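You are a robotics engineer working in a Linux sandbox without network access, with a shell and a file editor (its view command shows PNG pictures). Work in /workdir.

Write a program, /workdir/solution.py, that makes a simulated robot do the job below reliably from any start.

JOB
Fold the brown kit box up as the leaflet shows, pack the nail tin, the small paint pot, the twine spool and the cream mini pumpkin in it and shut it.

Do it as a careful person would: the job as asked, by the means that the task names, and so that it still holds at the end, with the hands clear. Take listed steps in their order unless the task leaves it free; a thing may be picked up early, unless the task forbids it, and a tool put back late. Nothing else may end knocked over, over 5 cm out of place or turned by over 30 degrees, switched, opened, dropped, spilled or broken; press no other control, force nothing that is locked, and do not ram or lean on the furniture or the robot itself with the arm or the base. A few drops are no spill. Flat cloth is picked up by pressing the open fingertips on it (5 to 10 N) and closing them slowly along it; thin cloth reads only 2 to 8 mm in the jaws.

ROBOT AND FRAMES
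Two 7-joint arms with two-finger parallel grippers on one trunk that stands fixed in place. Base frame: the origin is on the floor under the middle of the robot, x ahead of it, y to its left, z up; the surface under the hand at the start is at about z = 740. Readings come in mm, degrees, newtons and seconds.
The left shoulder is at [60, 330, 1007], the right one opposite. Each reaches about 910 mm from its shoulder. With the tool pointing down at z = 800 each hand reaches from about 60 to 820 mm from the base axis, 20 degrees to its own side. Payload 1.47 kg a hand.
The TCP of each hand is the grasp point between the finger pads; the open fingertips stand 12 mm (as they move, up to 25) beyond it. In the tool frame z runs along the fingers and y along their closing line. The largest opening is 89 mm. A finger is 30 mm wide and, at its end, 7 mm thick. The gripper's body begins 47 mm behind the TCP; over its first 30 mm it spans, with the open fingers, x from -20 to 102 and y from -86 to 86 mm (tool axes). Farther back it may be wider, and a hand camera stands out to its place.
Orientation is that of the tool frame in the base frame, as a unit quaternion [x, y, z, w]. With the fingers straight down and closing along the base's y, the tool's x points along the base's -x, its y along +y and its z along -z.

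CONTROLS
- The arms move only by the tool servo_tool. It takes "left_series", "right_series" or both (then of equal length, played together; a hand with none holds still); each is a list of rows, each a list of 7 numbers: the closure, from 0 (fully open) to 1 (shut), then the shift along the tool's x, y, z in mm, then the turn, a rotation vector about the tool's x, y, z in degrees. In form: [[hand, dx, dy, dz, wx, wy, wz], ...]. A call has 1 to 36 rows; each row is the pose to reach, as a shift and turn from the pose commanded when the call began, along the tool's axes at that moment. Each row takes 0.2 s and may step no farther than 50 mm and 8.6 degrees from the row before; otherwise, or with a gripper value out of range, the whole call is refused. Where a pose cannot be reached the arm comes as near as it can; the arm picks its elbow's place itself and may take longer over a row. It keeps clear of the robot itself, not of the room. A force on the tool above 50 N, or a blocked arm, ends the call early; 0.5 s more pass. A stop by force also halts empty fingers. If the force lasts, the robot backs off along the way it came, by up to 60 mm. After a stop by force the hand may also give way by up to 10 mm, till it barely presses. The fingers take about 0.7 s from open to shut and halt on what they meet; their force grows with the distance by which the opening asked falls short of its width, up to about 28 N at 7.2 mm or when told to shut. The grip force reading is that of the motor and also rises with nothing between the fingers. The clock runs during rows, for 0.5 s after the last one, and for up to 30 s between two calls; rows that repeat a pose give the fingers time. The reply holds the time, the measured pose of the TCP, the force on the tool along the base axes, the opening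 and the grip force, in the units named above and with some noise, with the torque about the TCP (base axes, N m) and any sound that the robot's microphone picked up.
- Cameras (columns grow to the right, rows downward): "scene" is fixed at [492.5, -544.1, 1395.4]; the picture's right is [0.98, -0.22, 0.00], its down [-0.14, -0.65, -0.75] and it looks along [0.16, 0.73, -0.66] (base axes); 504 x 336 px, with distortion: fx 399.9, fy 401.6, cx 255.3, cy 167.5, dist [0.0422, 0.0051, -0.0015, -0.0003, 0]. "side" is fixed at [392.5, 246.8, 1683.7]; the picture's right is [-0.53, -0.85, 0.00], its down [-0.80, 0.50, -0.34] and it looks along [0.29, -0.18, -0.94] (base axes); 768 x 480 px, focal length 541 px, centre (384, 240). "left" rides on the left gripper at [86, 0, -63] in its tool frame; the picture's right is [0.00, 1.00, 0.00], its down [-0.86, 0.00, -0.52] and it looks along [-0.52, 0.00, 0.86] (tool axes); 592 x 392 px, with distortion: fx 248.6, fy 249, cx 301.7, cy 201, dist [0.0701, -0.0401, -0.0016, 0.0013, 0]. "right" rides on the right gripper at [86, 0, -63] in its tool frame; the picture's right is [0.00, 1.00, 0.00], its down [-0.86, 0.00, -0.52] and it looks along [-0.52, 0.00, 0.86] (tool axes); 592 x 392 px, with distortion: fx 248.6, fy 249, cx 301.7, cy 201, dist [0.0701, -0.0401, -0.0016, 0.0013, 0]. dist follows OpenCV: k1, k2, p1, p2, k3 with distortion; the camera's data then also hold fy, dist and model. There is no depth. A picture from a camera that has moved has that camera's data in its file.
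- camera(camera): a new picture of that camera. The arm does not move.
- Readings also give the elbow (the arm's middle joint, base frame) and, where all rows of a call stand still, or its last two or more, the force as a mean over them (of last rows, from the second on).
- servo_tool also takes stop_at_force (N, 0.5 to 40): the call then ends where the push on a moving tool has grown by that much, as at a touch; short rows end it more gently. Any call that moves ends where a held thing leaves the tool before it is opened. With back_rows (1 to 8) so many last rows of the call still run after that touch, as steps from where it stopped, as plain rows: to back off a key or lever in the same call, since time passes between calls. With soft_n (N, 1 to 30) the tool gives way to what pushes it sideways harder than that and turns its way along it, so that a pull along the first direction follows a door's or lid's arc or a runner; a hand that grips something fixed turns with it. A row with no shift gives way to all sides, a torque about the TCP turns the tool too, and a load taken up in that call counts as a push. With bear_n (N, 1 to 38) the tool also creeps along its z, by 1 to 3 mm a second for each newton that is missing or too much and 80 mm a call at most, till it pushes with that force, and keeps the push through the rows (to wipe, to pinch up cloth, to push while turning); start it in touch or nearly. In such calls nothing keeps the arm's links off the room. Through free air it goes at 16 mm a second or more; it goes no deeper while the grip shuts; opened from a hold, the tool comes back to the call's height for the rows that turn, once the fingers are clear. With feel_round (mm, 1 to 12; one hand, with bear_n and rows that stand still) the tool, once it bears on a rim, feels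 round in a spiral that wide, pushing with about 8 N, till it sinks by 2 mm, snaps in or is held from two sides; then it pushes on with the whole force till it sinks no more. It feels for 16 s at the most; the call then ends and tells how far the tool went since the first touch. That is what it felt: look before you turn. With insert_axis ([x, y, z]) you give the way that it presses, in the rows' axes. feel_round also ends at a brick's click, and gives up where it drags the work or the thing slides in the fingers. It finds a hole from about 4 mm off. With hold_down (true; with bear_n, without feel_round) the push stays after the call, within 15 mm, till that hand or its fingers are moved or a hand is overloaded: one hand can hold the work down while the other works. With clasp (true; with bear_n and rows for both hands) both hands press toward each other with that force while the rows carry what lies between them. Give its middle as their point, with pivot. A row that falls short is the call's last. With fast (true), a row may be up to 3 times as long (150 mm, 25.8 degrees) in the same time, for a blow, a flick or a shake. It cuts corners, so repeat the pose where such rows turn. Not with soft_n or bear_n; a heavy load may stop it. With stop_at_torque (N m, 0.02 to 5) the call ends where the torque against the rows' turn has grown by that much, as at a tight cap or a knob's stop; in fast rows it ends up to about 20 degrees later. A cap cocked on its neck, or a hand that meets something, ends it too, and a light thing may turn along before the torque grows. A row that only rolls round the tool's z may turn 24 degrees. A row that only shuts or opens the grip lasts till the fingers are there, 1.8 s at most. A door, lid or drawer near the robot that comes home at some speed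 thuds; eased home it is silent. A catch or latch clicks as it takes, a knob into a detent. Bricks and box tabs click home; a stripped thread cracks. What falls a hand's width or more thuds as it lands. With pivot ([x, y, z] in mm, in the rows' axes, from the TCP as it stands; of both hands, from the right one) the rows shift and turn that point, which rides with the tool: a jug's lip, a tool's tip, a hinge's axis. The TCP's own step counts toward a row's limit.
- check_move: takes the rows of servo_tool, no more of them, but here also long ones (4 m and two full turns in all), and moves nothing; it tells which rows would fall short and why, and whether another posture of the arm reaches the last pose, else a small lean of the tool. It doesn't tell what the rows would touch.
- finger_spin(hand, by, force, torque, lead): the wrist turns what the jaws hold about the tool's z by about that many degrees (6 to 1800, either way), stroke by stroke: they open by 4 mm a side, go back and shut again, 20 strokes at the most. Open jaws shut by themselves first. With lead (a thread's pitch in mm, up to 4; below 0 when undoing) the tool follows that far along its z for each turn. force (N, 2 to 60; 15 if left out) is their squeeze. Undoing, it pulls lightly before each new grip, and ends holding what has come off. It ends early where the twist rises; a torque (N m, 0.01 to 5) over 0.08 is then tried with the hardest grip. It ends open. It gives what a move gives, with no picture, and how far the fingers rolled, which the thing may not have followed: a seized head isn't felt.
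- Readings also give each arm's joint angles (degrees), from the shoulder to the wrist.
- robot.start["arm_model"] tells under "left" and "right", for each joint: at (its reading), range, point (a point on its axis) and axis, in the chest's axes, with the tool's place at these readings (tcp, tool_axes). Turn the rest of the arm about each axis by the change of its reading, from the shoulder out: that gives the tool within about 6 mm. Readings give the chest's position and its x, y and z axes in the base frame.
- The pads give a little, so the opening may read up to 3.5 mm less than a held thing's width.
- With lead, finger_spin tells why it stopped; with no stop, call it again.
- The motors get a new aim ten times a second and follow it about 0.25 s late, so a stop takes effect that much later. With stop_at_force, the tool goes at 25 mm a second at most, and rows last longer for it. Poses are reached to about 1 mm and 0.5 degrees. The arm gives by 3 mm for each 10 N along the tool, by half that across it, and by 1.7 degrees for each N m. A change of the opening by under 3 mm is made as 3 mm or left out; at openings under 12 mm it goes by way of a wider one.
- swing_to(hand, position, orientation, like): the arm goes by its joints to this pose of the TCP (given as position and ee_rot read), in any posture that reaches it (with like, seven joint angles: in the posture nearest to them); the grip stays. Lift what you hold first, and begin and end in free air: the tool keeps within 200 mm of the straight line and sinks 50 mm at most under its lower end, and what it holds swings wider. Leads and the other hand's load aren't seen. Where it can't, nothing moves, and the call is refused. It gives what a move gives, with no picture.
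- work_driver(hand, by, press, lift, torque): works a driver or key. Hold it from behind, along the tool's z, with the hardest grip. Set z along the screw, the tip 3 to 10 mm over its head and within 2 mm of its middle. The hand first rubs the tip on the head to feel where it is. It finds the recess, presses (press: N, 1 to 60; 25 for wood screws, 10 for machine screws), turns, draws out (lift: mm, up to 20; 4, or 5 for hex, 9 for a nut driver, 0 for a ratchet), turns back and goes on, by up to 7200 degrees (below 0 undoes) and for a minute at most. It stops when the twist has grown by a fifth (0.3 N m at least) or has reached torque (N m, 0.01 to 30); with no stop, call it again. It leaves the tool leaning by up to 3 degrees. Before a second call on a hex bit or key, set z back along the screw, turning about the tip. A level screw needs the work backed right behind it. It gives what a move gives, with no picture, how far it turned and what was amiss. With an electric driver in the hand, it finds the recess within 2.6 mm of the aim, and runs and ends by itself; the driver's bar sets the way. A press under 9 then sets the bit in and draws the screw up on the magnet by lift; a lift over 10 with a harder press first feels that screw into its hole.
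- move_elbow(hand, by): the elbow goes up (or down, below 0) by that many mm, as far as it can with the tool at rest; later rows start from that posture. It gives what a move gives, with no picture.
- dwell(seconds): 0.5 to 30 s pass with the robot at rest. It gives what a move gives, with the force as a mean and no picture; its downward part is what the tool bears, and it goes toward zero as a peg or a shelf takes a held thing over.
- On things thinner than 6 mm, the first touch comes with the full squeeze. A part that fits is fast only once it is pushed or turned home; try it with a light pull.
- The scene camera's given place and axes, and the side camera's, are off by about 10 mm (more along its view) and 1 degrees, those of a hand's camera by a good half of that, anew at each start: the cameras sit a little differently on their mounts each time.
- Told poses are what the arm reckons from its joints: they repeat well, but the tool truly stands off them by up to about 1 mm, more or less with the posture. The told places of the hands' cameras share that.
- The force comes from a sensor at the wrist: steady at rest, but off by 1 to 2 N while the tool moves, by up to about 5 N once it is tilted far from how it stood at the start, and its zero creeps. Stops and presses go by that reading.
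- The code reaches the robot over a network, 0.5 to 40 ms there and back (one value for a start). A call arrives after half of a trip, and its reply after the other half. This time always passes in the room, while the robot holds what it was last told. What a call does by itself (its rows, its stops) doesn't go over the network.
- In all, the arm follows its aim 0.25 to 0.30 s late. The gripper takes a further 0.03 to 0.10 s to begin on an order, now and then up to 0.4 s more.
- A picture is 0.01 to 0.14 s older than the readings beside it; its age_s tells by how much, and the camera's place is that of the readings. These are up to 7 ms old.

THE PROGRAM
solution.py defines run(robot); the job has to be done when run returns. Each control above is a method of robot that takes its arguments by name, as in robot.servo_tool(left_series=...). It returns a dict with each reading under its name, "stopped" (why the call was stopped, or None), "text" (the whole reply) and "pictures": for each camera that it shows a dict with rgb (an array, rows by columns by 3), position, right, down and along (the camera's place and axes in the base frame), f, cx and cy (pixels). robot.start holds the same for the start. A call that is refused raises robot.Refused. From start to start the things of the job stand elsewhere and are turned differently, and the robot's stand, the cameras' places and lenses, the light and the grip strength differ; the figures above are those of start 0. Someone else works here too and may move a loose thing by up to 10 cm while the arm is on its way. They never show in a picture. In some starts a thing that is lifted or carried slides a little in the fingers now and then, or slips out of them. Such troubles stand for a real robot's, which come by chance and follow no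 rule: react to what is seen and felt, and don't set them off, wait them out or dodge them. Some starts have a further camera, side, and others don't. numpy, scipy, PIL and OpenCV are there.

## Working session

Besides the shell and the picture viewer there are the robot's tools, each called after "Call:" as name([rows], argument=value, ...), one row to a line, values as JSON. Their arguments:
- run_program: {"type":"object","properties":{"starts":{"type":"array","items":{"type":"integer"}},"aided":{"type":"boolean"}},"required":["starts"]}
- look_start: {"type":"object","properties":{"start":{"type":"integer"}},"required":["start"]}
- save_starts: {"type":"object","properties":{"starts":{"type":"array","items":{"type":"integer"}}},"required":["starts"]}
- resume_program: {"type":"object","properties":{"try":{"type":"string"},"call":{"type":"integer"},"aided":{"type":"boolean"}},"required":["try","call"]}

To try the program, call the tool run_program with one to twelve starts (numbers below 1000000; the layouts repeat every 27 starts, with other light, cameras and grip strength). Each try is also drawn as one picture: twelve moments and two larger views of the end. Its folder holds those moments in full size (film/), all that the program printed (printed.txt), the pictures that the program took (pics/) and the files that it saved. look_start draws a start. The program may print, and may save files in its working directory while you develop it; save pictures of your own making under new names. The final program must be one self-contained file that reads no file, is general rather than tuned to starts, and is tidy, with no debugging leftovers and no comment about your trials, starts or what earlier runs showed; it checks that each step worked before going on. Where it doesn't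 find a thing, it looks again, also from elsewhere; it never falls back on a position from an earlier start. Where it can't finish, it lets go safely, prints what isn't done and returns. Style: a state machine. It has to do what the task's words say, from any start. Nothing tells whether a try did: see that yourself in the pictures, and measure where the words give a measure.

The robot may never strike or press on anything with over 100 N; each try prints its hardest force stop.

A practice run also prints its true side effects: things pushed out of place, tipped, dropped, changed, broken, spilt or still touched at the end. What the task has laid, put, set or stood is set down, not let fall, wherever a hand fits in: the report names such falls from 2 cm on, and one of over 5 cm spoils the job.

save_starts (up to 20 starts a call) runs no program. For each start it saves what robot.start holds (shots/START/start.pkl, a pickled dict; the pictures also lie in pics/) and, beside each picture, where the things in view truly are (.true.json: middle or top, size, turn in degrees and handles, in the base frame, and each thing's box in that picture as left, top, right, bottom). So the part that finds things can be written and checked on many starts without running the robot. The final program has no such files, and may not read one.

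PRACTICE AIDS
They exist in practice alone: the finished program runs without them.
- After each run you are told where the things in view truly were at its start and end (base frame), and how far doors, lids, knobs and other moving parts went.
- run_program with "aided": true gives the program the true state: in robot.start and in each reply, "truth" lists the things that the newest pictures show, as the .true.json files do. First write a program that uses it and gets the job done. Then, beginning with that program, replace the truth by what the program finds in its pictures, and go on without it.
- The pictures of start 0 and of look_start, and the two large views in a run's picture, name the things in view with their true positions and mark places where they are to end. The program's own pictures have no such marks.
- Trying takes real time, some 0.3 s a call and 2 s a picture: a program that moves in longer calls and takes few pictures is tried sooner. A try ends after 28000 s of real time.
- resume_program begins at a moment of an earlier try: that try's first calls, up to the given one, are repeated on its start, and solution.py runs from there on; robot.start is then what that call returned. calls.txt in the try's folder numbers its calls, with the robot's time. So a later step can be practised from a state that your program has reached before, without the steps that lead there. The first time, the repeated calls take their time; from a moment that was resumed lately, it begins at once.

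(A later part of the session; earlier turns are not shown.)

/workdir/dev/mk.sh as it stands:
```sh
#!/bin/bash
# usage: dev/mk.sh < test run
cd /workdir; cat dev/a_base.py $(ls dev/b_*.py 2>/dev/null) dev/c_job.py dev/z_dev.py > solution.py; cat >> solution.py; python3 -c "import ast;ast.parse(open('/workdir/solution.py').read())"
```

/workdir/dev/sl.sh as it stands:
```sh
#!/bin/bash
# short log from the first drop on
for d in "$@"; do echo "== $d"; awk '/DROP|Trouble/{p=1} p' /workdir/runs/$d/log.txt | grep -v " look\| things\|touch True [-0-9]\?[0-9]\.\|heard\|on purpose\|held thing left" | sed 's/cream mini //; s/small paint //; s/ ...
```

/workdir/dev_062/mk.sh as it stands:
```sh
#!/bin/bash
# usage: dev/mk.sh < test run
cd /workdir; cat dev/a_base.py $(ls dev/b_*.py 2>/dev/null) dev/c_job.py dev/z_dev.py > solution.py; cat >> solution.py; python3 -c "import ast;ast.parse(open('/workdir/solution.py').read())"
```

Call:
run_program(starts=[39,43,44,45,41,36], aided=true)

```text
start 39: the program ran to its end; ended at 927 s after 458 calls; force stops 0; side effects: kit nails was dropped, not set down; nail tin was let fall 7 cm into its place; picture: runs/072_start39/film.png
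truly, at the start (base frame, mm): brown kit box middle [594.0, -2.0, 741.0], turned 21.0 degrees; nail tin middle [836.0, 32.0, 753.0], turned -34.0 degrees; brown kit box inside top [594.0, 0.0, 743.0], turned 21.0 degrees; small paint pot middle [761.0, 181.0, 757.0], turned 152.0 degrees; twine spool middle [831.0, -187.0, 757.0], turned 125.0 degrees; cream mini pumpkin middle [738.0, -250.0, 758.0], turned -85.0 degrees; brown kit box left front ear middle [529.0, -142.0, 741.0], turned to -0.0 degrees (shut 90.0, open 0.0); brown kit box left lid wing middle [426.0, 158.0, 741.0], turned to 0.0 degrees (shut 90.0, open 0.0); brown kit box lid middle [521.0, 191.0, 741.0], turned to -0.0 degrees (shut 90.0, open 0.0); brown kit box lid flap middle [486.0, 281.0, 741.0], turned to 0.0 degrees (shut 90.0, open 0.0); brown kit box left back ear middle [453.0, 57.0, 741.0], turned to 0.0 degrees (shut 90.0, open 0.0); brown kit box left side middle [491.0, -41.0, 741.0], turned to 0.0 degrees (shut 90.0, open 0.0); brown kit box back wall middle [556.0, 97.0, 741.0], turned to -0.0 degrees (shut 90.0, open 0.0); brown kit box right lid wing middle [613.0, 230.0, 741.0], turned to 0.0 degrees (shut 90.0, open 0.0); brown kit box wall top middle [642.0, -126.0, 741.0], turned to -0.0 degrees (shut 90.0, open 0.0); brown kit box inner wall middle [651.0, -151.0, 741.0], turned to 0.0 degrees (shut 90.0, open 0.0)
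truly, at the end (base frame, mm): brown kit box middle [477.0, 82.0, 741.0], turned 18.0 degrees; nail tin middle [550.0, 42.0, 767.0], turned -147.0 degrees; brown kit box inside top [477.0, 83.0, 743.0], turned 18.0 degrees; small paint pot middle [761.0, 181.0, 757.0], turned 152.0 degrees; twine spool middle [831.0, -187.0, 757.0], turned 125.0 degrees; cream mini pumpkin middle [738.0, -250.0, 758.0], turned -85.0 degrees; brown kit box wall top middle [501.0, 7.0, 790.0], turned to 79.7 degrees (shut 90.0, open 0.0); brown kit box right front ear middle [556.0, 24.0, 766.0], turned to 89.6 degrees (shut 90.0, open 0.0); brown kit box inner wall middle [500.0, 10.0, 767.0], turned to 99.3 degrees (shut 90.0, open 0.0); brown kit box front wall middle [502.0, 4.0, 766.0], turned to 89.5 degrees (shut 90.0, open 0.0); brown kit box right side middle [560.0, 108.0, 766.0], turned to 88.9 degrees (shut 90.0, open 0.0); brown kit box right back ear middle [512.0, 171.0, 766.0], turned to 97.4 degrees (shut 90.0, open 0.0); brown kit box left side middle [394.0, 55.0, 766.0], turned to 88.9 degrees (shut 90.0, open 0.0); brown kit box left back ear middle [397.0, 136.0, 766.0], turned to 94.5 degrees (shut 90.0, open 0.0); brown kit box back wall middle [445.0, 182.0, 747.0], turned to 12.2 degrees (shut 90.0, open 0.0); brown kit box right lid wing middle [499.0, 303.0, 783.0], turned to 71.7 degrees (shut 90.0, open 0.0)
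truly, parts that move: brown kit box left front ear turns from 90 (shut) to 0 (open) degrees: -0 at the start, -1.2 to 146.4 on the way, 89.6 at the end; brown kit box left lid wing turns from 90 (shut) to 0 (open) degrees: 0 at the start, 0 to 126.8 on the way, 71.7 at the end; brown kit box lid turns from 90 (shut) to 0 (open) degrees: -0 at the start, -2.5 to 13.8 on the way, -1.8 at the end; brown kit box lid flap turns from 90 (shut) to 0 (open) degrees: 0 at the start, 0 to 139.6 on the way, 79.3 at the end; brown kit box left back ear turns from 90 (shut) to 0 (open) degrees: 0 at the start, -1.2 to 166.4 on the way, 94.5 at the end; brown kit box left side turns from 90 (shut) to 0 (open) degrees: 0 at the start, 0 to 134.9 on the way, 88.9 at the end; brown kit box back wall turns from 90 (shut) to 0 (open) degrees: -0 at the start, -0.4 to 33.5 on the way, 12.2 at the end; brown kit box right lid wing turns from 90 (shut) to 0 (open) degrees: 0 at the start, 0 to 126.6 on the way, 71.7 at the end

start 43: the program ran to its end; ended at 1055 s after 594 calls; force stops 0; side effects: kit nails was dropped, not set down; nail tin was let fall 7 cm into its place; picture: runs/072_start43/film.png
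truly, at the start (base frame, mm): brown kit box middle [595.0, 48.0, 741.0], turned 20.0 degrees; nail tin middle [744.0, 214.0, 753.0], turned -7.0 degrees; brown kit box inside top [594.0, 50.0, 743.0], turned 20.0 degrees; small paint pot middle [813.0, -30.0, 757.0], turned -82.0 degrees; twine spool middle [806.0, 67.0, 757.0], turned -80.0 degrees; cream mini pumpkin middle [714.0, -199.0, 758.0], turned 131.0 degrees; brown kit box left front ear middle [528.0, -90.0, 741.0], turned to -0.0 degrees (shut 90.0, open 0.0); brown kit box left lid wing middle [429.0, 211.0, 741.0], turned to 0.0 degrees (shut 90.0, open 0.0); brown kit box lid middle [525.0, 242.0, 741.0], turned to 0.0 degrees (shut 90.0, open 0.0); brown kit box lid flap middle [492.0, 332.0, 741.0], turned to 0.0 degrees (shut 90.0, open 0.0); brown kit box left back ear middle [455.0, 109.0, 741.0], turned to 0.0 degrees (shut 90.0, open 0.0); brown kit box left side middle [491.0, 10.0, 741.0], turned to 0.0 degrees (shut 90.0, open 0.0); brown kit box back wall middle [559.0, 148.0, 741.0], turned to -0.0 degrees (shut 90.0, open 0.0); brown kit box inner wall middle [649.0, -102.0, 741.0], turned to 0.0 degrees (shut 90.0, open 0.0); brown kit box wall top middle [640.0, -77.0, 741.0], turned to -0.0 degrees (shut 90.0, open 0.0); brown kit box front wall middle [631.0, -51.0, 741.0], turned to -0.0 degrees (shut 90.0, open 0.0)
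truly, at the end (base frame, mm): brown kit box middle [509.0, -105.0, 741.0], turned -1.0 degrees; brown kit box wall top middle [507.0, -184.0, 790.0], turned to 82.2 degrees (shut 90.0, open 0.0); brown kit box lid flap middle [507.0, -176.0, 781.0], turned to 92.7 degrees (shut 90.0, open 0.0); brown kit box inner wall middle [507.0, -180.0, 767.0], turned to 96.9 degrees (shut 90.0, open 0.0); brown kit box front wall middle [507.0, -187.0, 766.0], turned to 89.4 degrees (shut 90.0, open 0.0); brown kit box lid middle [509.0, -100.0, 795.0], turned to 86.5 degrees (shut 90.0, open 0.0); brown kit box right lid wing middle [592.0, -105.0, 777.0], turned to 87.5 degrees (shut 90.0, open 0.0); brown kit box right side middle [596.0, -107.0, 766.0], turned to 88.9 degrees (shut 90.0, open 0.0); brown kit box back wall middle [510.0, -23.0, 766.0], turned to 89.5 degrees (shut 90.0, open 0.0); brown kit box left lid wing middle [426.0, -102.0, 777.0], turned to 87.6 degrees (shut 90.0, open 0.0); brown kit box left side middle [422.0, -103.0, 766.0], turned to 89.2 degrees (shut 90.0, open 0.0); napkin holder middle [580.0, -555.0, 774.0], turned -90.0 degrees; kit box leaflet middle [964.0, 3.0, 873.0], turned -88.0 degrees
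truly, parts that move: brown kit box left front ear turns from 90 (shut) to 0 (open) degrees: -0 at the start, -0.1 to 146.7 on the way, 89.6 at the end; brown kit box left lid wing turns from 90 (shut) to 0 (open) degrees: 0 at the start, -0.4 to 127.1 on the way, 87.6 at the end; brown kit box lid turns from 90 (shut) to 0 (open) degrees: 0 at the start, -3.4 to 89.3 on the way, 86.5 at the end; brown kit box lid flap turns from 90 (shut) to 0 (open) degrees: 0 at the start, 0 to 139.7 on the way, 92.7 at the end; brown kit box left back ear turns from 90 (shut) to 0 (open) degrees: 0 at the start, -0.1 to 166.3 on the way, 93.8 at the end; brown kit box left side turns from 90 (shut) to 0 (open) degrees: 0 at the start, 0 to 134.1 on the way, 89.2 at the end; brown kit box back wall turns from 90 (shut) to 0 (open) degrees: -0 at the start, -0.8 to 90.8 on the way, 89.5 at the end; brown kit box inner wall turns from 90 (shut) to 0 (open) degrees: 0 at the start, 0 to 110.8 on the way, 96.9 at the end

start 44: the program ran to its end; ended at 901 s after 504 calls; force stops 0; side effects: kit nails was dropped, not set down; nail tin was let fall 7 cm into its place; picture: runs/072_start44/film.png
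truly, at the start (base frame, mm): brown kit box middle [598.0, 99.0, 741.0], turned 30.0 degrees; nail tin middle [773.0, 195.0, 753.0], turned 43.0 degrees; brown kit box inside top [597.0, 100.0, 743.0], turned 30.0 degrees; small paint pot middle [818.0, -23.0, 757.0], turned 129.0 degrees; twine spool middle [829.0, 51.0, 757.0], turned -26.0 degrees; cream mini pumpkin middle [810.0, -172.0, 758.0], turned -62.0 degrees; brown kit box back wall middle [545.0, 190.0, 741.0], turned to -0.0 degrees (shut 90.0, open 0.0); brown kit box left back ear middle [450.0, 135.0, 741.0], turned to 0.0 degrees (shut 90.0, open 0.0); brown kit box lid middle [496.0, 278.0, 741.0], turned to -0.0 degrees (shut 90.0, open 0.0); brown kit box left lid wing middle [407.0, 230.0, 741.0], turned to 0.0 degrees (shut 90.0, open 0.0); brown kit box left side middle [502.0, 44.0, 741.0], turned to 0.0 degrees (shut 90.0, open 0.0); brown kit box right back ear middle [642.0, 245.0, 741.0], turned to 0.0 degrees (shut 90.0, open 0.0); brown kit box right lid wing middle [581.0, 330.0, 741.0], turned to 0.0 degrees (shut 90.0, open 0.0); brown kit box lid flap middle [448.0, 361.0, 741.0], turned to 0.0 degrees (shut 90.0, open 0.0); brown kit box right side middle [694.0, 153.0, 741.0], turned to -0.0 degrees (shut 90.0, open 0.0); brown kit box front wall middle [650.0, 7.0, 741.0], turned to -0.0 degrees (shut 90.0, open 0.0)
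truly, at the end (base frame, mm): brown kit box wall top middle [507.0, -149.0, 790.0], turned to 79.5 degrees (shut 90.0, open 0.0); brown kit box lid flap middle [507.0, -142.0, 769.0], turned to 89.9 degrees (shut 90.0, open 0.0); brown kit box front wall middle [507.0, -153.0, 766.0], turned to 89.5 degrees (shut 90.0, open 0.0); brown kit box inner wall middle [507.0, -146.0, 767.0], turned to 99.5 degrees (shut 90.0, open 0.0); brown kit box lid middle [507.0, -66.0, 789.0], turned to 90.3 degrees (shut 90.0, open 0.0); brown kit box back wall middle [506.0, 11.0, 766.0], turned to 89.9 degrees (shut 90.0, open 0.0); brown kit box right lid wing middle [590.0, -68.0, 771.0], turned to 87.7 degrees (shut 90.0, open 0.0); brown kit box right side middle [594.0, -70.0, 766.0], turned to 89.2 degrees (shut 90.0, open 0.0); brown kit box left side middle [420.0, -72.0, 766.0], turned to 89.4 degrees (shut 90.0, open 0.0); napkin holder middle [630.0, -555.0, 774.0], turned -90.0 degrees
truly, parts that move: brown kit box back wall turns from 90 (shut) to 0 (open) degrees: -0 at the start, -0.5 to 90.6 on the way, 89.9 at the end; brown kit box left back ear turns from 90 (shut) to 0 (open) degrees: 0 at the start, 0 to 167 on the way, 90.1 at the end; brown kit box lid turns from 90 (shut) to 0 (open) degrees: -0 at the start, -3.1 to 90.3 on the way, 90.3 at the end; brown kit box left lid wing turns from 90 (shut) to 0 (open) degrees: 0 at the start, 0 to 126.5 on the way, 87.7 at the end; brown kit box left side turns from 90 (shut) to 0 (open) degrees: 0 at the start, 0 to 132.6 on the way, 89.4 at the end; brown kit box right back ear turns from 90 (shut) to 0 (open) degrees: 0 at the start, -1.4 to 172 on the way, 91.2 at the end; brown kit box right lid wing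 turns from 90 (shut) to 0 (open) degrees: 0 at the start, 0 to 126.7 on the way, 87.7 at the end; brown kit box lid flap turns from 90 (shut) to 0 (open) degrees: 0 at the start, 0 to 139.5 on the way, 89.9 at the end

start 45: the program ran to its end; ended at 880 s after 495 calls; force stops 0; side effects: none; picture: runs/072_start45/film.png
truly, at the start (base frame, mm): brown kit box middle [632.0, 261.0, 741.0], turned 179.0 degrees; nail tin middle [817.0, 202.0, 753.0], turned 19.0 degrees; brown kit box inside top [632.0, 259.0, 743.0], turned 179.0 degrees; small paint pot middle [811.0, 123.0, 757.0], turned -28.0 degrees; twine spool middle [846.0, 44.0, 757.0], turned 17.0 degrees; cream mini pumpkin middle [793.0, -105.0, 758.0], turned 58.0 degrees; brown kit box right side middle [521.0, 262.0, 741.0], turned to 0.0 degrees (shut 90.0, open 0.0); brown kit box right back ear middle [520.0, 157.0, 741.0], turned to 0.0 degrees (shut 90.0, open 0.0); brown kit box right lid wing middle [528.0, 53.0, 741.0], turned to 0.0 degrees (shut 90.0, open 0.0); brown kit box right front ear middle [523.0, 370.0, 741.0], turned to -0.0 degrees (shut 90.0, open 0.0); brown kit box lid flap middle [627.0, -42.0, 741.0], turned to 0.0 degrees (shut 90.0, open 0.0); brown kit box back wall middle [630.0, 155.0, 741.0], turned to -0.0 degrees (shut 90.0, open 0.0); brown kit box lid middle [629.0, 54.0, 741.0], turned to 0.0 degrees (shut 90.0, open 0.0); brown kit box front wall middle [633.0, 366.0, 741.0], turned to -0.0 degrees (shut 90.0, open 0.0); brown kit box wall top middle [634.0, 394.0, 741.0], turned to -0.0 degrees (shut 90.0, open 0.0)
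truly, at the end (base frame, mm): brown kit box inside top [506.0, 64.0, 743.0], turned 179.0 degrees; brown kit box wall top middle [506.0, 144.0, 790.0], turned to 80.1 degrees (shut 90.0, open 0.0); brown kit box lid flap middle [506.0, 137.0, 769.0], turned to 90.7 degrees (shut 90.0, open 0.0); brown kit box front wall middle [506.0, 148.0, 766.0], turned to 89.5 degrees (shut 90.0, open 0.0); brown kit box inner wall middle [506.0, 140.0, 767.0], turned to 98.9 degrees (shut 90.0, open 0.0); brown kit box lid middle [506.0, 61.0, 789.0], turned to 89.6 degrees (shut 90.0, open 0.0); brown kit box back wall middle [505.0, -16.0, 766.0], turned to 90.6 degrees (shut 90.0, open 0.0); brown kit box left lid wing middle [588.0, 64.0, 771.0], turned to 87.7 degrees (shut 90.0, open 0.0); brown kit box left side middle [592.0, 65.0, 766.0], turned to 89.2 degrees (shut 90.0, open 0.0); brown kit box right lid wing middle [423.0, 65.0, 771.0], turned to 87.7 degrees (shut 90.0, open 0.0); brown kit box right side middle [419.0, 67.0, 766.0], turned to 89.2 degrees (shut 90.0, open 0.0); napkin holder middle [630.0, -505.0, 774.0], turned -90.0 degrees; stake side middle [635.0, 600.0, 769.0], turned -90.0 degrees
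truly, parts that move: brown kit box right side turns from 90 (shut) to 0 (open) degrees: 0 at the start, 0 to 134.4 on the way, 89.2 at the end; brown kit box right back ear turns from 90 (shut) to 0 (open) degrees: 0 at the start, -0.4 to 164.1 on the way, 93.9 at the end; brown kit box right lid wing turns from 90 (shut) to 0 (open) degrees: 0 at the start, 0 to 126.8 on the way, 87.7 at the end; brown kit box right front ear turns from 90 (shut) to 0 (open) degrees: -0 at the start, -0.5 to 146.8 on the way, 89.6 at the end; brown kit box lid flap turns from 90 (shut) to 0 (open) degrees: 0 at the start, -1 to 139.9 on the way, 90.7 at the end; brown kit box back wall turns from 90 (shut) to 0 (open) degrees: -0 at the start, -0.6 to 90.7 on the way, 90.6 at the end; brown kit box lid turns from 90 (shut) to 0 (open) degrees: 0 at the start, -1.7 to 89.6 on the way, 89.6 at the end; brown kit box front wall turns from 90 (shut) to 0 (open) degrees: -0 at the start, -0 to 90.4 on the way, 89.5 at the end

start 41: the program ran to its end; ended at 879 s after 505 calls; force stops 1, the hardest at 58 N; side effects: kit nails was dropped, not set down; kit paint was dropped, not set down; nail tin was let fall 8 cm into its place; small paint pot was let fall 8 cm into its place; picture: runs/072_start41/film.png
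truly, at the start (base frame, mm): brown kit box middle [577.0, 128.0, 741.0], turned 159.0 degrees; nail tin middle [814.0, 141.0, 753.0], turned -100.0 degrees; brown kit box inside top [576.0, 127.0, 743.0], turned 159.0 degrees; small paint pot middle [817.0, 226.0, 757.0], turned 43.0 degrees; twine spool middle [789.0, 30.0, 757.0], turned 63.0 degrees; cream mini pumpkin middle [696.0, -69.0, 758.0], turned 84.0 degrees; brown kit box right side middle [473.0, 168.0, 741.0], turned to 0.0 degrees (shut 90.0, open 0.0); brown kit box right front ear middle [512.0, 268.0, 741.0], turned to -0.0 degrees (shut 90.0, open 0.0); brown kit box right lid wing middle [408.0, -32.0, 741.0], turned to 0.0 degrees (shut 90.0, open 0.0); brown kit box right back ear middle [436.0, 69.0, 741.0], turned to 0.0 degrees (shut 90.0, open 0.0); brown kit box lid flap middle [469.0, -154.0, 741.0], turned to 0.0 degrees (shut 90.0, open 0.0); brown kit box lid middle [503.0, -64.0, 741.0], turned to 0.0 degrees (shut 90.0, open 0.0); brown kit box front wall middle [614.0, 227.0, 741.0], turned to -0.0 degrees (shut 90.0, open 0.0); brown kit box wall top middle [624.0, 253.0, 741.0], turned to -0.0 degrees (shut 90.0, open 0.0); brown kit box back wall middle [539.0, 29.0, 741.0], turned to -0.0 degrees (shut 90.0, open 0.0); brown kit box inner wall middle [634.0, 278.0, 741.0], turned to 0.0 degrees (shut 90.0, open 0.0)
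truly, at the end (base frame, mm): brown kit box middle [507.0, 100.0, 741.0], turned 179.0 degrees; brown kit box inside top [507.0, 98.0, 743.0], turned 179.0 degrees; brown kit box wall top middle [509.0, 178.0, 790.0], turned to 78.7 degrees (shut 90.0, open 0.0); brown kit box lid flap middle [509.0, 171.0, 770.0], turned to 90.5 degrees (shut 90.0, open 0.0); brown kit box front wall middle [509.0, 182.0, 766.0], turned to 89.5 degrees (shut 90.0, open 0.0); brown kit box inner wall middle [509.0, 175.0, 767.0], turned to 100.3 degrees (shut 90.0, open 0.0); brown kit box lid middle [507.0, 95.0, 789.0], turned to 89.8 degrees (shut 90.0, open 0.0); brown kit box back wall middle [505.0, 18.0, 766.0], turned to 90.3 degrees (shut 90.0, open 0.0); brown kit box left lid wing middle [590.0, 96.0, 771.0], turned to 87.7 degrees (shut 90.0, open 0.0); brown kit box left side middle [594.0, 98.0, 766.0], turned to 89.1 degrees (shut 90.0, open 0.0); brown kit box right lid wing middle [424.0, 100.0, 771.0], turned to 87.8 degrees (shut 90.0, open 0.0); brown kit box right side middle [420.0, 102.0, 766.0], turned to 89.6 degrees (shut 90.0, open 0.0); stake side middle [585.0, 500.0, 769.0], turned -90.0 degrees; wheel rack middle [585.0, 530.0, 748.0], turned -90.0 degrees; large wheel middle [527.0, 560.0, 775.0], turned 180.0 degrees; small wheel middle [637.0, 560.0, 769.0], turned 0.0 degrees
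truly, parts that move: brown kit box right side turns from 90 (shut) to 0 (open) degrees: 0 at the start, 0 to 134.6 on the way, 89.6 at the end; brown kit box right front ear turns from 90 (shut) to 0 (open) degrees: -0 at the start, -0.8 to 146.7 on the way, 89.6 at the end; brown kit box right lid wing turns from 90 (shut) to 0 (open) degrees: 0 at the start, 0 to 126.6 on the way, 87.8 at the end; brown kit box right back ear turns from 90 (shut) to 0 (open) degrees: 0 at the start, -0.8 to 166.4 on the way, 89.4 at the end; brown kit box lid flap turns from 90 (shut) to 0 (open) degrees: 0 at the start, 0 to 140.4 on the way, 90.5 at the end; brown kit box lid turns from 90 (shut) to 0 (open) degrees: 0 at the start, -1.3 to 89.8 on the way, 89.8 at the end; brown kit box front wall turns from 90 (shut) to 0 (open) degrees: -0 at the start, -0 to 90.1 on the way, 89.5 at the end; brown kit box wall top turns from 90 (shut) to 0 (open) degrees: -0 at the start, -0 to 81.6 on the way, 78.7 at the end

start 36: the program ran to its end; ended at 800 s after 465 calls; force stops 0; side effects: kit twine was dropped, not set down; twine spool was let fall 7 cm into its place; picture: runs/072_start36/film.png
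truly, at the start (base frame, mm): brown kit box middle [580.0, 142.0, 741.0], turned -170.0 degrees; nail tin middle [751.0, 357.0, 753.0], turned 110.0 degrees; brown kit box inside top [580.0, 140.0, 743.0], turned -170.0 degrees; small paint pot middle [819.0, -66.0, 757.0], turned -114.0 degrees; twine spool middle [807.0, 36.0, 757.0], turned 106.0 degrees; cream mini pumpkin middle [792.0, 194.0, 758.0], turned -35.0 degrees; brown kit box right front ear middle [451.0, 228.0, 741.0], turned to -0.0 degrees (shut 90.0, open 0.0); brown kit box right back ear middle [490.0, 18.0, 741.0], turned to 0.0 degrees (shut 90.0, open 0.0); brown kit box right lid wing middle [519.0, -82.0, 741.0], turned to 0.0 degrees (shut 90.0, open 0.0); brown kit box right side middle [471.0, 122.0, 741.0], turned to 0.0 degrees (shut 90.0, open 0.0); brown kit box inner wall middle [551.0, 299.0, 741.0], turned to 0.0 degrees (shut 90.0, open 0.0); brown kit box wall top middle [556.0, 273.0, 741.0], turned to -0.0 degrees (shut 90.0, open 0.0); brown kit box front wall middle [560.0, 246.0, 741.0], turned to -0.0 degrees (shut 90.0, open 0.0); brown kit box back wall middle [599.0, 38.0, 741.0], turned to -0.0 degrees (shut 90.0, open 0.0); brown kit box lid middle [617.0, -61.0, 741.0], turned to 0.0 degrees (shut 90.0, open 0.0); brown kit box lid flap middle [634.0, -155.0, 741.0], turned to 0.0 degrees (shut 90.0, open 0.0)
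truly, at the end (base frame, mm): brown kit box middle [510.0, 71.0, 741.0], turned 179.0 degrees; brown kit box inside top [510.0, 69.0, 743.0], turned 179.0 degrees; brown kit box wall top middle [511.0, 149.0, 790.0], turned to 80.2 degrees (shut 90.0, open 0.0); brown kit box front wall middle [511.0, 152.0, 766.0], turned to 89.5 degrees (shut 90.0, open 0.0); brown kit box lid flap middle [511.0, 142.0, 768.0], turned to 88.8 degrees (shut 90.0, open 0.0); brown kit box inner wall middle [511.0, 145.0, 767.0], turned to 98.8 degrees (shut 90.0, open 0.0); brown kit box lid middle [510.0, 65.0, 789.0], turned to 91.3 degrees (shut 90.0, open 0.0); brown kit box back wall middle [509.0, -11.0, 766.0], turned to 89.3 degrees (shut 90.0, open 0.0); brown kit box left lid wing middle [593.0, 67.0, 770.0], turned to 87.7 degrees (shut 90.0, open 0.0); brown kit box left side middle [597.0, 69.0, 766.0], turned to 89.2 degrees (shut 90.0, open 0.0); brown kit box right lid wing middle [427.0, 69.0, 770.0], turned to 87.7 degrees (shut 90.0, open 0.0); brown kit box right side middle [423.0, 72.0, 766.0], turned to 89.3 degrees (shut 90.0, open 0.0); napkin holder middle [580.0, -455.0, 774.0], turned -90.0 degrees; kit box leaflet middle [974.0, 150.0, 873.0], turned -90.0 degrees
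truly, parts that move: brown kit box right front ear turns from 90 (shut) to 0 (open) degrees: -0 at the start, -2.3 to 145.9 on the way, 89.6 at the end; brown kit box right back ear turns from 90 (shut) to 0 (open) degrees: 0 at the start, -2.3 to 171.9 on the way, 91.7 at the end; brown kit box right lid wing turns from 90 (shut) to 0 (open) degrees: 0 at the start, 0 to 126.5 on the way, 87.7 at the end; brown kit box right side turns from 90 (shut) to 0 (open) degrees: 0 at the start, 0 to 135.5 on the way, 89.3 at the end; brown kit box inner wall turns from 90 (shut) to 0 (open) degrees: 0 at the start, 0 to 111.3 on the way, 98.8 at the end; brown kit box wall top turns from 90 (shut) to 0 (open) degrees: -0 at the start, -0 to 82.4 on the way, 80.2 at the end; brown kit box front wall turns from 90 (shut) to 0 (open) degrees: -0 at the start, -0 to 90.3 on the way, 89.5 at the end; brown kit box back wall turns from 90 (shut) to 0 (open) degrees: -0 at the start, -0.7 to 90.7 on the way, 89.3 at the end
```

```bash
cd /workdir; N=32 dev/sl.sh 072_start39 072_start43 072_start41
```

```text
== 072_start39
438s DROP tin front at [ 53. -77.]
474s above l tin 0.46>0.47/0.47 uv[ 55. -60.] L3 t90 b90 | e1.7 foot-1 t87 y106
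517s above l tin 0.37>0.39/0.39 uv[ 56. -60.] L0 t90 b90 | e1.8 foot-2 t87 y111
524s above l tin 0.29>0.28/0.28 uv[ 78. -33.] L33 t90 b15 | e33.2 foot-2 t87 y111
534s above l tin 0.27>0.28/0.27 uv[79.  4.] L12 t90 b0 | e67.6 foot-2 t87 y111
Trouble in topple: the tin does not tip over
582s above l tin 0.33>0.37/0.37 uv[ 57. -61.] L3 t90 b105 | e0.5 foot-2 t88 y111
594s above l tin 0.28>0.26/0.25 uv[ -59. -105.] L36 t90 b90 | e124.5 foot-2 t88 y111
607s above l tin 0.26>0.28/0.28 uv[ 78. -35.] L36 t90 b15 | e33.2 foot-2 t88 y111
654s above l tin 0.35>0.42/0.42 uv[ 55. -58.] L3 t90 b105 | e2.4 foot-2 t87 y118
669s above l tin 0.29>0.34/0.34 uv[ 80. -27.] L36 t90 b15 | e38.5 foot-2 t87 y118
683s above l tin 0.27>0.27/0.23 uv[59. 65.] L9 t0 b0 | e123.1 foot-2 t87 y118
Trouble in topple: the tin does not tip over
729s above l tin 0.42>0.41/0.35 uv[ 56. -61.] L3 t90 b105 | e1.4 foot-2 t87 y119
745s above l tin 0.26>0.28/0.28 uv[ 80. -21.] L42 t90 b15 | e45.6 foot-2 t87 y119
757s above l tin 0.23>0.29/0.29 uv[83.  3.] L54 t90 b15 | e68.6 foot-2 t87 y119
searched [np.float64(0.5203488372093024), np.float64(0.5763688760806917), np.float64(0.4360587002096436), np.float64(0.68365180467
810s above l tin 0.32>0.37/0.37 uv[ 56. -61.] L3 t90 b105 | e0.5 foot-2 t87 y124
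823s above l tin 0.30>0.32/0.32 uv[ 80. -46.] L27 t90 b15 | e27.2 foot-2 t87 y124
833s above l tin 0.26>0.27/0.23 uv[60. 55.] L21 t0 b0 | e115.1 foot-2 t87 y124
Trouble in topple: the tin does not tip over
883s above l tin 0.26>0.28/0.28 uv[ 79. -25.] L30 t90 b15 | e41.4 foot-2 t87 y124
894s above l tin 0.31>0.43/0.37 uv[ 57. -59.] L3 t90 b105 | e1.1 foot-2 t87 y124
906s above l tin 0.24>0.24/0.23 uv[62. 44.] L27 t0 b0 | e103.7 foot-2 t87 y124
Trouble in topple: the tin does not tip over
Not done: packing, shutting the box. Not in the box: tin, pot, spool, pumpkin.
== 072_start43
447s DROP pot edge at [ 89. -21.]
482s above t pot 0.46>0.48/0.48 uv[120.  21.] L3 t90 b0 | e0.4 foot-9 t87 y2
482s plans t pot:('r', 0, 0, 40, 12, 0, 0)
515s packed pot right [ 0  0 40 12  0  0] at[-37.  34.] off [-0.4 -0.4] t87
!! refused swing_to it found no way there; nothing moved
538s DROP spool edge at [71. 57.]
577s above spool 0.49>0.46/0.46 uv[26. 28.] L3 t90 b75 | e0.8 foot2 t90 y69
577s plans spool:('r', 390, 0, 56, 12, 0, 0)
610s packed spool right [390   0  56  12   0   0] at[37. 34.] off [-1.8 -4.6] t90
634s DROP tin top at [28. 22.]
668s above l tin 0.47>0.46/0.46 uv[13. 11.] L3 t90 b45 | e3.2 foot-7 t87 y41
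668s inbox spool 0.37 moved 21 e1
Trouble in topple: the tin does not tip over
715s above l tin 0.45>0.46/0.40 uv[13. 11.] L3 t90 b45 | e3.2 foot-7 t87 y41
726s above l tin 0.27>0.30/0.30 uv[60. 51.] L15 t0 b0 | e64.4 foot-7 t87 y41
734s above l tin 0.26>0.22/0.22 uv[-12.  53.] L27 t90 b90 | e47.9 foot-7 t87 y41
Trouble in topple: the tin does not tip over
779s above l tin 0.47>0.48/0.36 uv[13. 11.] L3 t90 b45 | e3.2 foot-7 t87 y41
790s above l tin 0.29>0.31/0.28 uv[60. 46.] L18 t0 b0 | e61.6 foot-7 t87 y41
802s above l tin 0.25>0.22/0.22 uv[-15.  61.] L36 t90 b75 | e55.9 foot-7 t87 y41
Trouble in topple: the tin does not tip over
849s above l tin 0.45>0.45/0.27 uv[13. 11.] L3 t90 b45 | e2.2 foot-7 t87 y41
860s above l tin 0.25>0.23/0.23 uv[-5. 63.] L42 t90 b90 | e55.2 foot-7 t87 y41
869s above l tin 0.24>0.23/0.23 uv[73. 13.] L51 t0 b0 | e62.3 foot-7 t87 y41
869s inbox spool 0.40 moved 4 e5
869s plans l tin:('r', 375, 0, 55, 12, 0, 0)
869s LEFT tin
898s DROP pumpkin back at [49. 87.]
927s above mpkin 0.46>0.63/0.63 uv[ 28. 110.] L6 t30 b255 | e3.0 foot-4 t137 y70
927s plans mpkin:('l', -46, 0, 45, 12, 0, 0)
956s packed pumpkin left [-46   0  45  12   0   0] at[-37. -22.] off [3.3 5. ] t147
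Trouble in tuck_flap: the lid is not where it should be
== 072_start41
427s DROP spool back at [-34.  94.]
459s above spool 0.33>0.43/0.43 uv[19. 92.] L3 t90 b135 | e1.5 foot-4 t82 y132
472s above spool 0.31>0.23/0.17 uv[-108.  272.] L0 t60 b180 | e221.5 foot-4 t82 y132
483s above spool 0.23>0.21/0.21 uv[-56.  71.] L27 t0 b0 | e79.3 foot-4 t82 y132
483s plans spool:('r', 405, 0, 34, 12, 0, 0)
518s packed spool right [405   0  34  12   0   0] at[-37. -22.] off [-0.1  5.7] t90
539s DROP tin corner at [ 55. -46.]
574s above l tin 0.64>0.62/0.62 uv[ 51. -46.] L3 t0 b0 | e0.8 foot3 t0 y96
574s plans l tin:None
574s LEFT tin
604s DROP pot edge at [78. -9.]
638s above t pot 0.34>0.40/0.40 uv[51. 54.] L3 t90 b15 | e0.5 foot-5 t87 y25
647s above t pot 0.29>0.30/0.30 uv[74.  7.] L51 t90 b0 | e52.0 foot-5 t87 y25
661s above t pot 0.27>0.26/0.19 uv[-98.  93.] L0 t90 b60 | e155.1 foot-5 t87 y25
661s plans t pot:None
661s LEFT pot
689s DROP pumpkin edge at [ 71. -32.]
720s above mpkin 0.58>0.71/0.64 uv[ -4. -19.] L0 t30 b225 | e2.6 foot-11 t147 y155
720s inbox spool 0.49 moved 9 e1
720s plans mpkin:('l', 0, 0, 45, 12, 0, 0)
748s packed pumpkin left [ 0  0 45 12  0  0] at[-37.  34.] off [1.4 0.5] t147
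Trouble in tuck_flap: the lid is not where it should be
820s stand 90 76
!! 840 tuck_flap:1600 stopped in row 12 (left hand): the force on the tool passed its limit at 58 N (the readings are from after t
Trouble in tuck_flap: stopped in row 12 (left hand): the force on the tool passed its limit at 58 N (the readings are from after t
853s stand 90 90
The box is folded, packed and shut.
```

```bash
cd /workdir; mkdir -p dev_072; cp dev/*.py dev_072/; echo "Dev.SNAPS=False" | dev/mk.sh; tail -2 solution.py
```

```text
        j.box=fr(d['box']); j.angles=d['angles']; j.eyes.errors=d['errors']; j.eyes.balance=d['balance']; j.eyes.edge=fr(d['edge']); j.fixed_cameras=d['fixed']; j.eyes.cameras=list(d['errors']); j.things=d.get('things') or {}; j.packed=d.get('packed') or {}
Dev.SNAPS=False
```

Call:
run_program(starts=[76,77,78,79,80,81,82,83,84,85,86,87], aided=true)

```text
start 76: the program ran to its end; ended at 606 s after 367 calls; force stops 0; side effects: none; picture: runs/073_start76/film.png
truly, at the start (base frame, mm): brown kit box middle [622.0, 29.0, 741.0], turned 158.0 degrees; nail tin middle [859.0, 278.0, 753.0], turned -155.0 degrees; brown kit box inside top [621.0, 27.0, 743.0], turned 158.0 degrees; small paint pot middle [881.0, 130.0, 757.0], turned 50.0 degrees; twine spool middle [809.0, -138.0, 757.0], turned -67.0 degrees; cream mini pumpkin middle [812.0, -34.0, 758.0], turned -78.0 degrees; brown kit box right lid wing middle [451.0, -129.0, 741.0], turned to 0.0 degrees (shut 90.0, open 0.0); brown kit box right back ear middle [480.0, -28.0, 741.0], turned to 0.0 degrees (shut 90.0, open 0.0); brown kit box lid middle [545.0, -163.0, 741.0], turned to 0.0 degrees (shut 90.0, open 0.0); brown kit box right front ear middle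 [559.0, 169.0, 741.0], turned to -0.0 degrees (shut 90.0, open 0.0); brown kit box back wall middle [583.0, -70.0, 741.0], turned to -0.0 degrees (shut 90.0, open 0.0); brown kit box right side middle [519.0, 70.0, 741.0], turned to 0.0 degrees (shut 90.0, open 0.0); brown kit box lid flap middle [510.0, -252.0, 741.0], turned to 0.0 degrees (shut 90.0, open 0.0); brown kit box left lid wing middle [638.0, -203.0, 741.0], turned to 0.0 degrees (shut 90.0, open 0.0); brown kit box left back ear middle [685.0, -110.0, 741.0], turned to 0.0 degrees (shut 90.0, open 0.0); brown kit box front wall middle [661.0, 127.0, 741.0], turned to -0.0 degrees (shut 90.0, open 0.0)
truly, at the end (base frame, mm): brown kit box inside top [509.0, 70.0, 743.0], turned 180.0 degrees; brown kit box wall top middle [509.0, 150.0, 790.0], turned to 81.1 degrees (shut 90.0, open 0.0); brown kit box front wall middle [509.0, 153.0, 766.0], turned to 89.5 degrees (shut 90.0, open 0.0); brown kit box lid flap middle [509.0, 143.0, 768.0], turned to 89.5 degrees (shut 90.0, open 0.0); brown kit box inner wall middle [509.0, 146.0, 767.0], turned to 97.9 degrees (shut 90.0, open 0.0); brown kit box lid middle [509.0, 67.0, 789.0], turned to 90.7 degrees (shut 90.0, open 0.0); brown kit box back wall middle [508.0, -10.0, 766.0], turned to 90.0 degrees (shut 90.0, open 0.0); brown kit box left lid wing middle [591.0, 69.0, 770.0], turned to 87.7 degrees (shut 90.0, open 0.0); brown kit box left side middle [596.0, 71.0, 766.0], turned to 89.2 degrees (shut 90.0, open 0.0); brown kit box right lid wing middle [426.0, 70.0, 770.0], turned to 87.8 degrees (shut 90.0, open 0.0); brown kit box right side middle [422.0, 72.0, 766.0], turned to 89.9 degrees (shut 90.0, open 0.0); stake side middle [635.0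, 550.0, 769.0], turned -90.0 degrees; wheel rack middle [635.0, 580.0, 748.0], turned -90.0 degrees; large wheel middle [577.0, 610.0, 775.0], turned 180.0 degrees
truly, parts that move: brown kit box right lid wing turns from 90 (shut) to 0 (open) degrees: 0 at the start, 0 to 126.6 on the way, 87.8 at the end; brown kit box right back ear turns from 90 (shut) to 0 (open) degrees: 0 at the start, 0 to 163.6 on the way, 89.7 at the end; brown kit box lid turns from 90 (shut) to 0 (open) degrees: 0 at the start, -2.4 to 90.7 on the way, 90.7 at the end; brown kit box right front ear turns from 90 (shut) to 0 (open) degrees: -0 at the start, -0 to 146.4 on the way, 89.6 at the end; brown kit box back wall turns from 90 (shut) to 0 (open) degrees: -0 at the start, -0.7 to 90.7 on the way, 90 at the end; brown kit box right side turns from 90 (shut) to 0 (open) degrees: 0 at the start, 0 to 133.3 on the way, 89.9 at the end; brown kit box lid flap turns from 90 (shut) to 0 (open) degrees: 0 at the start, -1.5 to 139.8 on the way, 89.5 at the end; brown kit box left lid wing turns from 90 (shut) to 0 (open) degrees: 0 at the start, 0 to 126.4 on the way, 87.7 at the end

start 77: the program ran to its end; ended at 596 s after 378 calls; force stops 0; side effects: none; picture: runs/073_start77/film.png
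truly, at the start (base frame, mm): brown kit box middle [538.0, 95.0, 741.0], turned 142.0 degrees; nail tin middle [775.0, 65.0, 753.0], turned 27.0 degrees; brown kit box inside top [537.0, 93.0, 743.0], turned 142.0 degrees; small paint pot middle [701.0, -55.0, 757.0], turned 93.0 degrees; twine spool middle [719.0, -201.0, 757.0], turned -156.0 degrees; cream mini pumpkin middle [832.0, -14.0, 758.0], turned -83.0 degrees; brown kit box left lid wing middle [489.0, -132.0, 741.0], turned to 0.0 degrees (shut 90.0, open 0.0); brown kit box lid flap middle [353.0, -144.0, 741.0], turned to 0.0 degrees (shut 90.0, open 0.0); brown kit box lid middle [411.0, -68.0, 741.0], turned to -0.0 degrees (shut 90.0, open 0.0); brown kit box left back ear middle [561.0, -56.0, 741.0], turned to 0.0 degrees (shut 90.0, open 0.0); brown kit box back wall middle [473.0, 11.0, 741.0], turned to -0.0 degrees (shut 90.0, open 0.0); brown kit box right lid wing middle [330.0, -9.0, 741.0], turned to 0.0 degrees (shut 90.0, open 0.0); brown kit box right back ear middle [386.0, 79.0, 741.0], turned to 0.0 degrees (shut 90.0, open 0.0); brown kit box right side middle [450.0, 162.0, 741.0], turned to 0.0 degrees (shut 90.0, open 0.0); brown kit box left side middle [625.0, 27.0, 741.0], turned to -0.0 degrees (shut 90.0, open 0.0); brown kit box right front ear middle [516.0, 247.0, 741.0], turned to -0.0 degrees (shut 90.0, open 0.0)
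truly, at the end (base frame, mm): brown kit box inside top [510.0, 70.0, 743.0], turned 180.0 degrees; brown kit box wall top middle [510.0, 151.0, 790.0], turned to 81.2 degrees (shut 90.0, open 0.0); brown kit box front wall middle [510.0, 154.0, 766.0], turned to 89.5 degrees (shut 90.0, open 0.0); brown kit box inner wall middle [510.0, 147.0, 767.0], turned to 97.9 degrees (shut 90.0, open 0.0); brown kit box lid flap middle [510.0, 143.0, 767.0], turned to 89.2 degrees (shut 90.0, open 0.0); brown kit box lid middle [510.0, 67.0, 788.0], turned to 91.1 degrees (shut 90.0, open 0.0); brown kit box back wall middle [510.0, -9.0, 766.0], turned to 90.1 degrees (shut 90.0, open 0.0); brown kit box left lid wing middle [593.0, 69.0, 769.0], turned to 87.7 degrees (shut 90.0, open 0.0); brown kit box left side middle [597.0, 72.0, 766.0], turned to 89.4 degrees (shut 90.0, open 0.0); brown kit box right lid wing middle [427.0, 70.0, 769.0], turned to 87.8 degrees (shut 90.0, open 0.0); brown kit box right side middle [423.0, 73.0, 766.0], turned to 89.9 degrees (shut 90.0, open 0.0); stake side middle [585.0, 500.0, 769.0], turned -90.0 degrees; wheel rack middle [585.0, 530.0, 748.0], turned -90.0 degrees; large wheel middle [527.0, 560.0, 775.0], turned 180.0 degrees; small wheel middle [637.0, 560.0, 769.0], turned 0.0 degrees; wagon pumpkin middle [745.0, 530.0, 766.0], turned -90.0 degrees
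truly, parts that move: brown kit box left lid wing turns from 90 (shut) to 0 (open) degrees: 0 at the start, 0 to 126.6 on the way, 87.7 at the end; brown kit box lid flap turns from 90 (shut) to 0 (open) degrees: 0 at the start, 0 to 139.9 on the way, 89.2 at the end; brown kit box lid turns from 90 (shut) to 0 (open) degrees: -0 at the start, -2.3 to 91.1 on the way, 91.1 at the end; brown kit box left back ear turns from 90 (shut) to 0 (open) degrees: 0 at the start, -1.4 to 171.5 on the way, 95.6 at the end; brown kit box back wall turns from 90 (shut) to 0 (open) degrees: -0 at the start, -0.6 to 90.7 on the way, 90.1 at the end; brown kit box right lid wing turns from 90 (shut) to 0 (open) degrees: 0 at the start, 0 to 126.1 on the way, 87.8 at the end; brown kit box right back ear turns from 90 (shut) to 0 (open) degrees: 0 at the start, 0 to 168.3 on the way, 96.4 at the end; brown kit box right side turns from 90 (shut) to 0 (open) degrees: 0 at the start, 0 to 132.1 on the way, 89.9 at the end

start 78: the program ran to its end; ended at 575 s after 351 calls; force stops 0; side effects: none; picture: runs/073_start78/film.png
truly, at the start (base frame, mm): brown kit box middle [615.0, 147.0, 741.0], turned -178.0 degrees; nail tin middle [812.0, 201.0, 753.0], turned -84.0 degrees; brown kit box inside top [615.0, 145.0, 743.0], turned -178.0 degrees; small paint pot middle [793.0, -8.0, 757.0], turned 178.0 degrees; twine spool middle [828.0, -145.0, 757.0], turned -32.0 degrees; cream mini pumpkin middle [827.0, -230.0, 758.0], turned -163.0 degrees; brown kit box right lid wing middle [520.0, -65.0, 741.0], turned to 0.0 degrees (shut 90.0, open 0.0); brown kit box lid flap middle [623.0, -156.0, 741.0], turned to 0.0 degrees (shut 90.0, open 0.0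); brown kit box right back ear middle [507.0, 38.0, 741.0], turned to 0.0 degrees (shut 90.0, open 0.0); brown kit box lid middle [620.0, -60.0, 741.0], turned to 0.0 degrees (shut 90.0, open 0.0); brown kit box right front ear middle [501.0, 251.0, 741.0], turned to -0.0 degrees (shut 90.0, open 0.0); brown kit box right side middle [504.0, 144.0, 741.0], turned to 0.0 degrees (shut 90.0, open 0.0); brown kit box back wall middle [618.0, 41.0, 741.0], turned to -0.0 degrees (shut 90.0, open 0.0); brown kit box front wall middle [612.0, 252.0, 741.0], turned to -0.0 degrees (shut 90.0, open 0.0); brown kit box wall top middle [611.0, 280.0, 741.0], turned to -0.0 degrees (shut 90.0, open 0.0); brown kit box inner wall middle [611.0, 307.0, 741.0], turned to 0.0 degrees (shut 90.0, open 0.0)
truly, at the end (base frame, mm): brown kit box inside top [509.0, 70.0, 743.0], turned 179.0 degrees; brown kit box wall top middle [510.0, 150.0, 790.0], turned to 80.1 degrees (shut 90.0, open 0.0); brown kit box front wall middle [510.0, 153.0, 766.0], turned to 89.5 degrees (shut 90.0, open 0.0); brown kit box inner wall middle [510.0, 146.0, 767.0], turned to 98.9 degrees (shut 90.0, open 0.0); brown kit box lid flap middle [510.0, 143.0, 767.0], turned to 89.1 degrees (shut 90.0, open 0.0); brown kit box lid middle [509.0, 67.0, 788.0], turned to 91.2 degrees (shut 90.0, open 0.0); brown kit box back wall middle [508.0, -10.0, 766.0], turned to 90.0 degrees (shut 90.0, open 0.0); brown kit box left lid wing middle [592.0, 68.0, 769.0], turned to 87.7 degrees (shut 90.0, open 0.0); brown kit box left side middle [596.0, 70.0, 766.0], turned to 89.3 degrees (shut 90.0, open 0.0); brown kit box right lid wing middle [426.0, 71.0, 769.0], turned to 87.8 degrees (shut 90.0, open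 0.0); brown kit box right side middle [422.0, 73.0, 766.0], turned to 89.6 degrees (shut 90.0, open 0.0); stake side middle [635.0, 500.0, 769.0], turned -90.0 degrees; wheel rack middle [635.0, 530.0, 748.0], turned -90.0 degrees; large wheel middle [577.0, 560.0, 775.0], turned 180.0 degrees; small wheel middle [687.0, 560.0, 769.0], turned 0.0 degrees
truly, parts that move: brown kit box right lid wing turns from 90 (shut) to 0 (open) degrees: 0 at the start, 0 to 127.1 on the way, 87.8 at the end; brown kit box lid flap turns from 90 (shut) to 0 (open) degrees: 0 at the start, 0 to 139.8 on the way, 89.1 at the end; brown kit box right back ear turns from 90 (shut) to 0 (open) degrees: 0 at the start, 0 to 169.4 on the way, 93.5 at the end; brown kit box lid turns from 90 (shut) to 0 (open) degrees: 0 at the start, -1.8 to 91.2 on the way, 91.2 at the end; brown kit box right front ear turns from 90 (shut) to 0 (open) degrees: -0 at the start, -0 to 146.6 on the way, 89.6 at the end; brown kit box right side turns from 90 (shut) to 0 (open) degrees: 0 at the start, 0 to 134.1 on the way, 89.6 at the end; brown kit box back wall turns from 90 (shut) to 0 (open) degrees: -0 at the start, -0.6 to 90.8 on the way, 90 at the end; brown kit box front wall turns from 90 (shut) to 0 (open) degrees: -0 at the start, -0 to 90.2 on the way, 89.5 at the end

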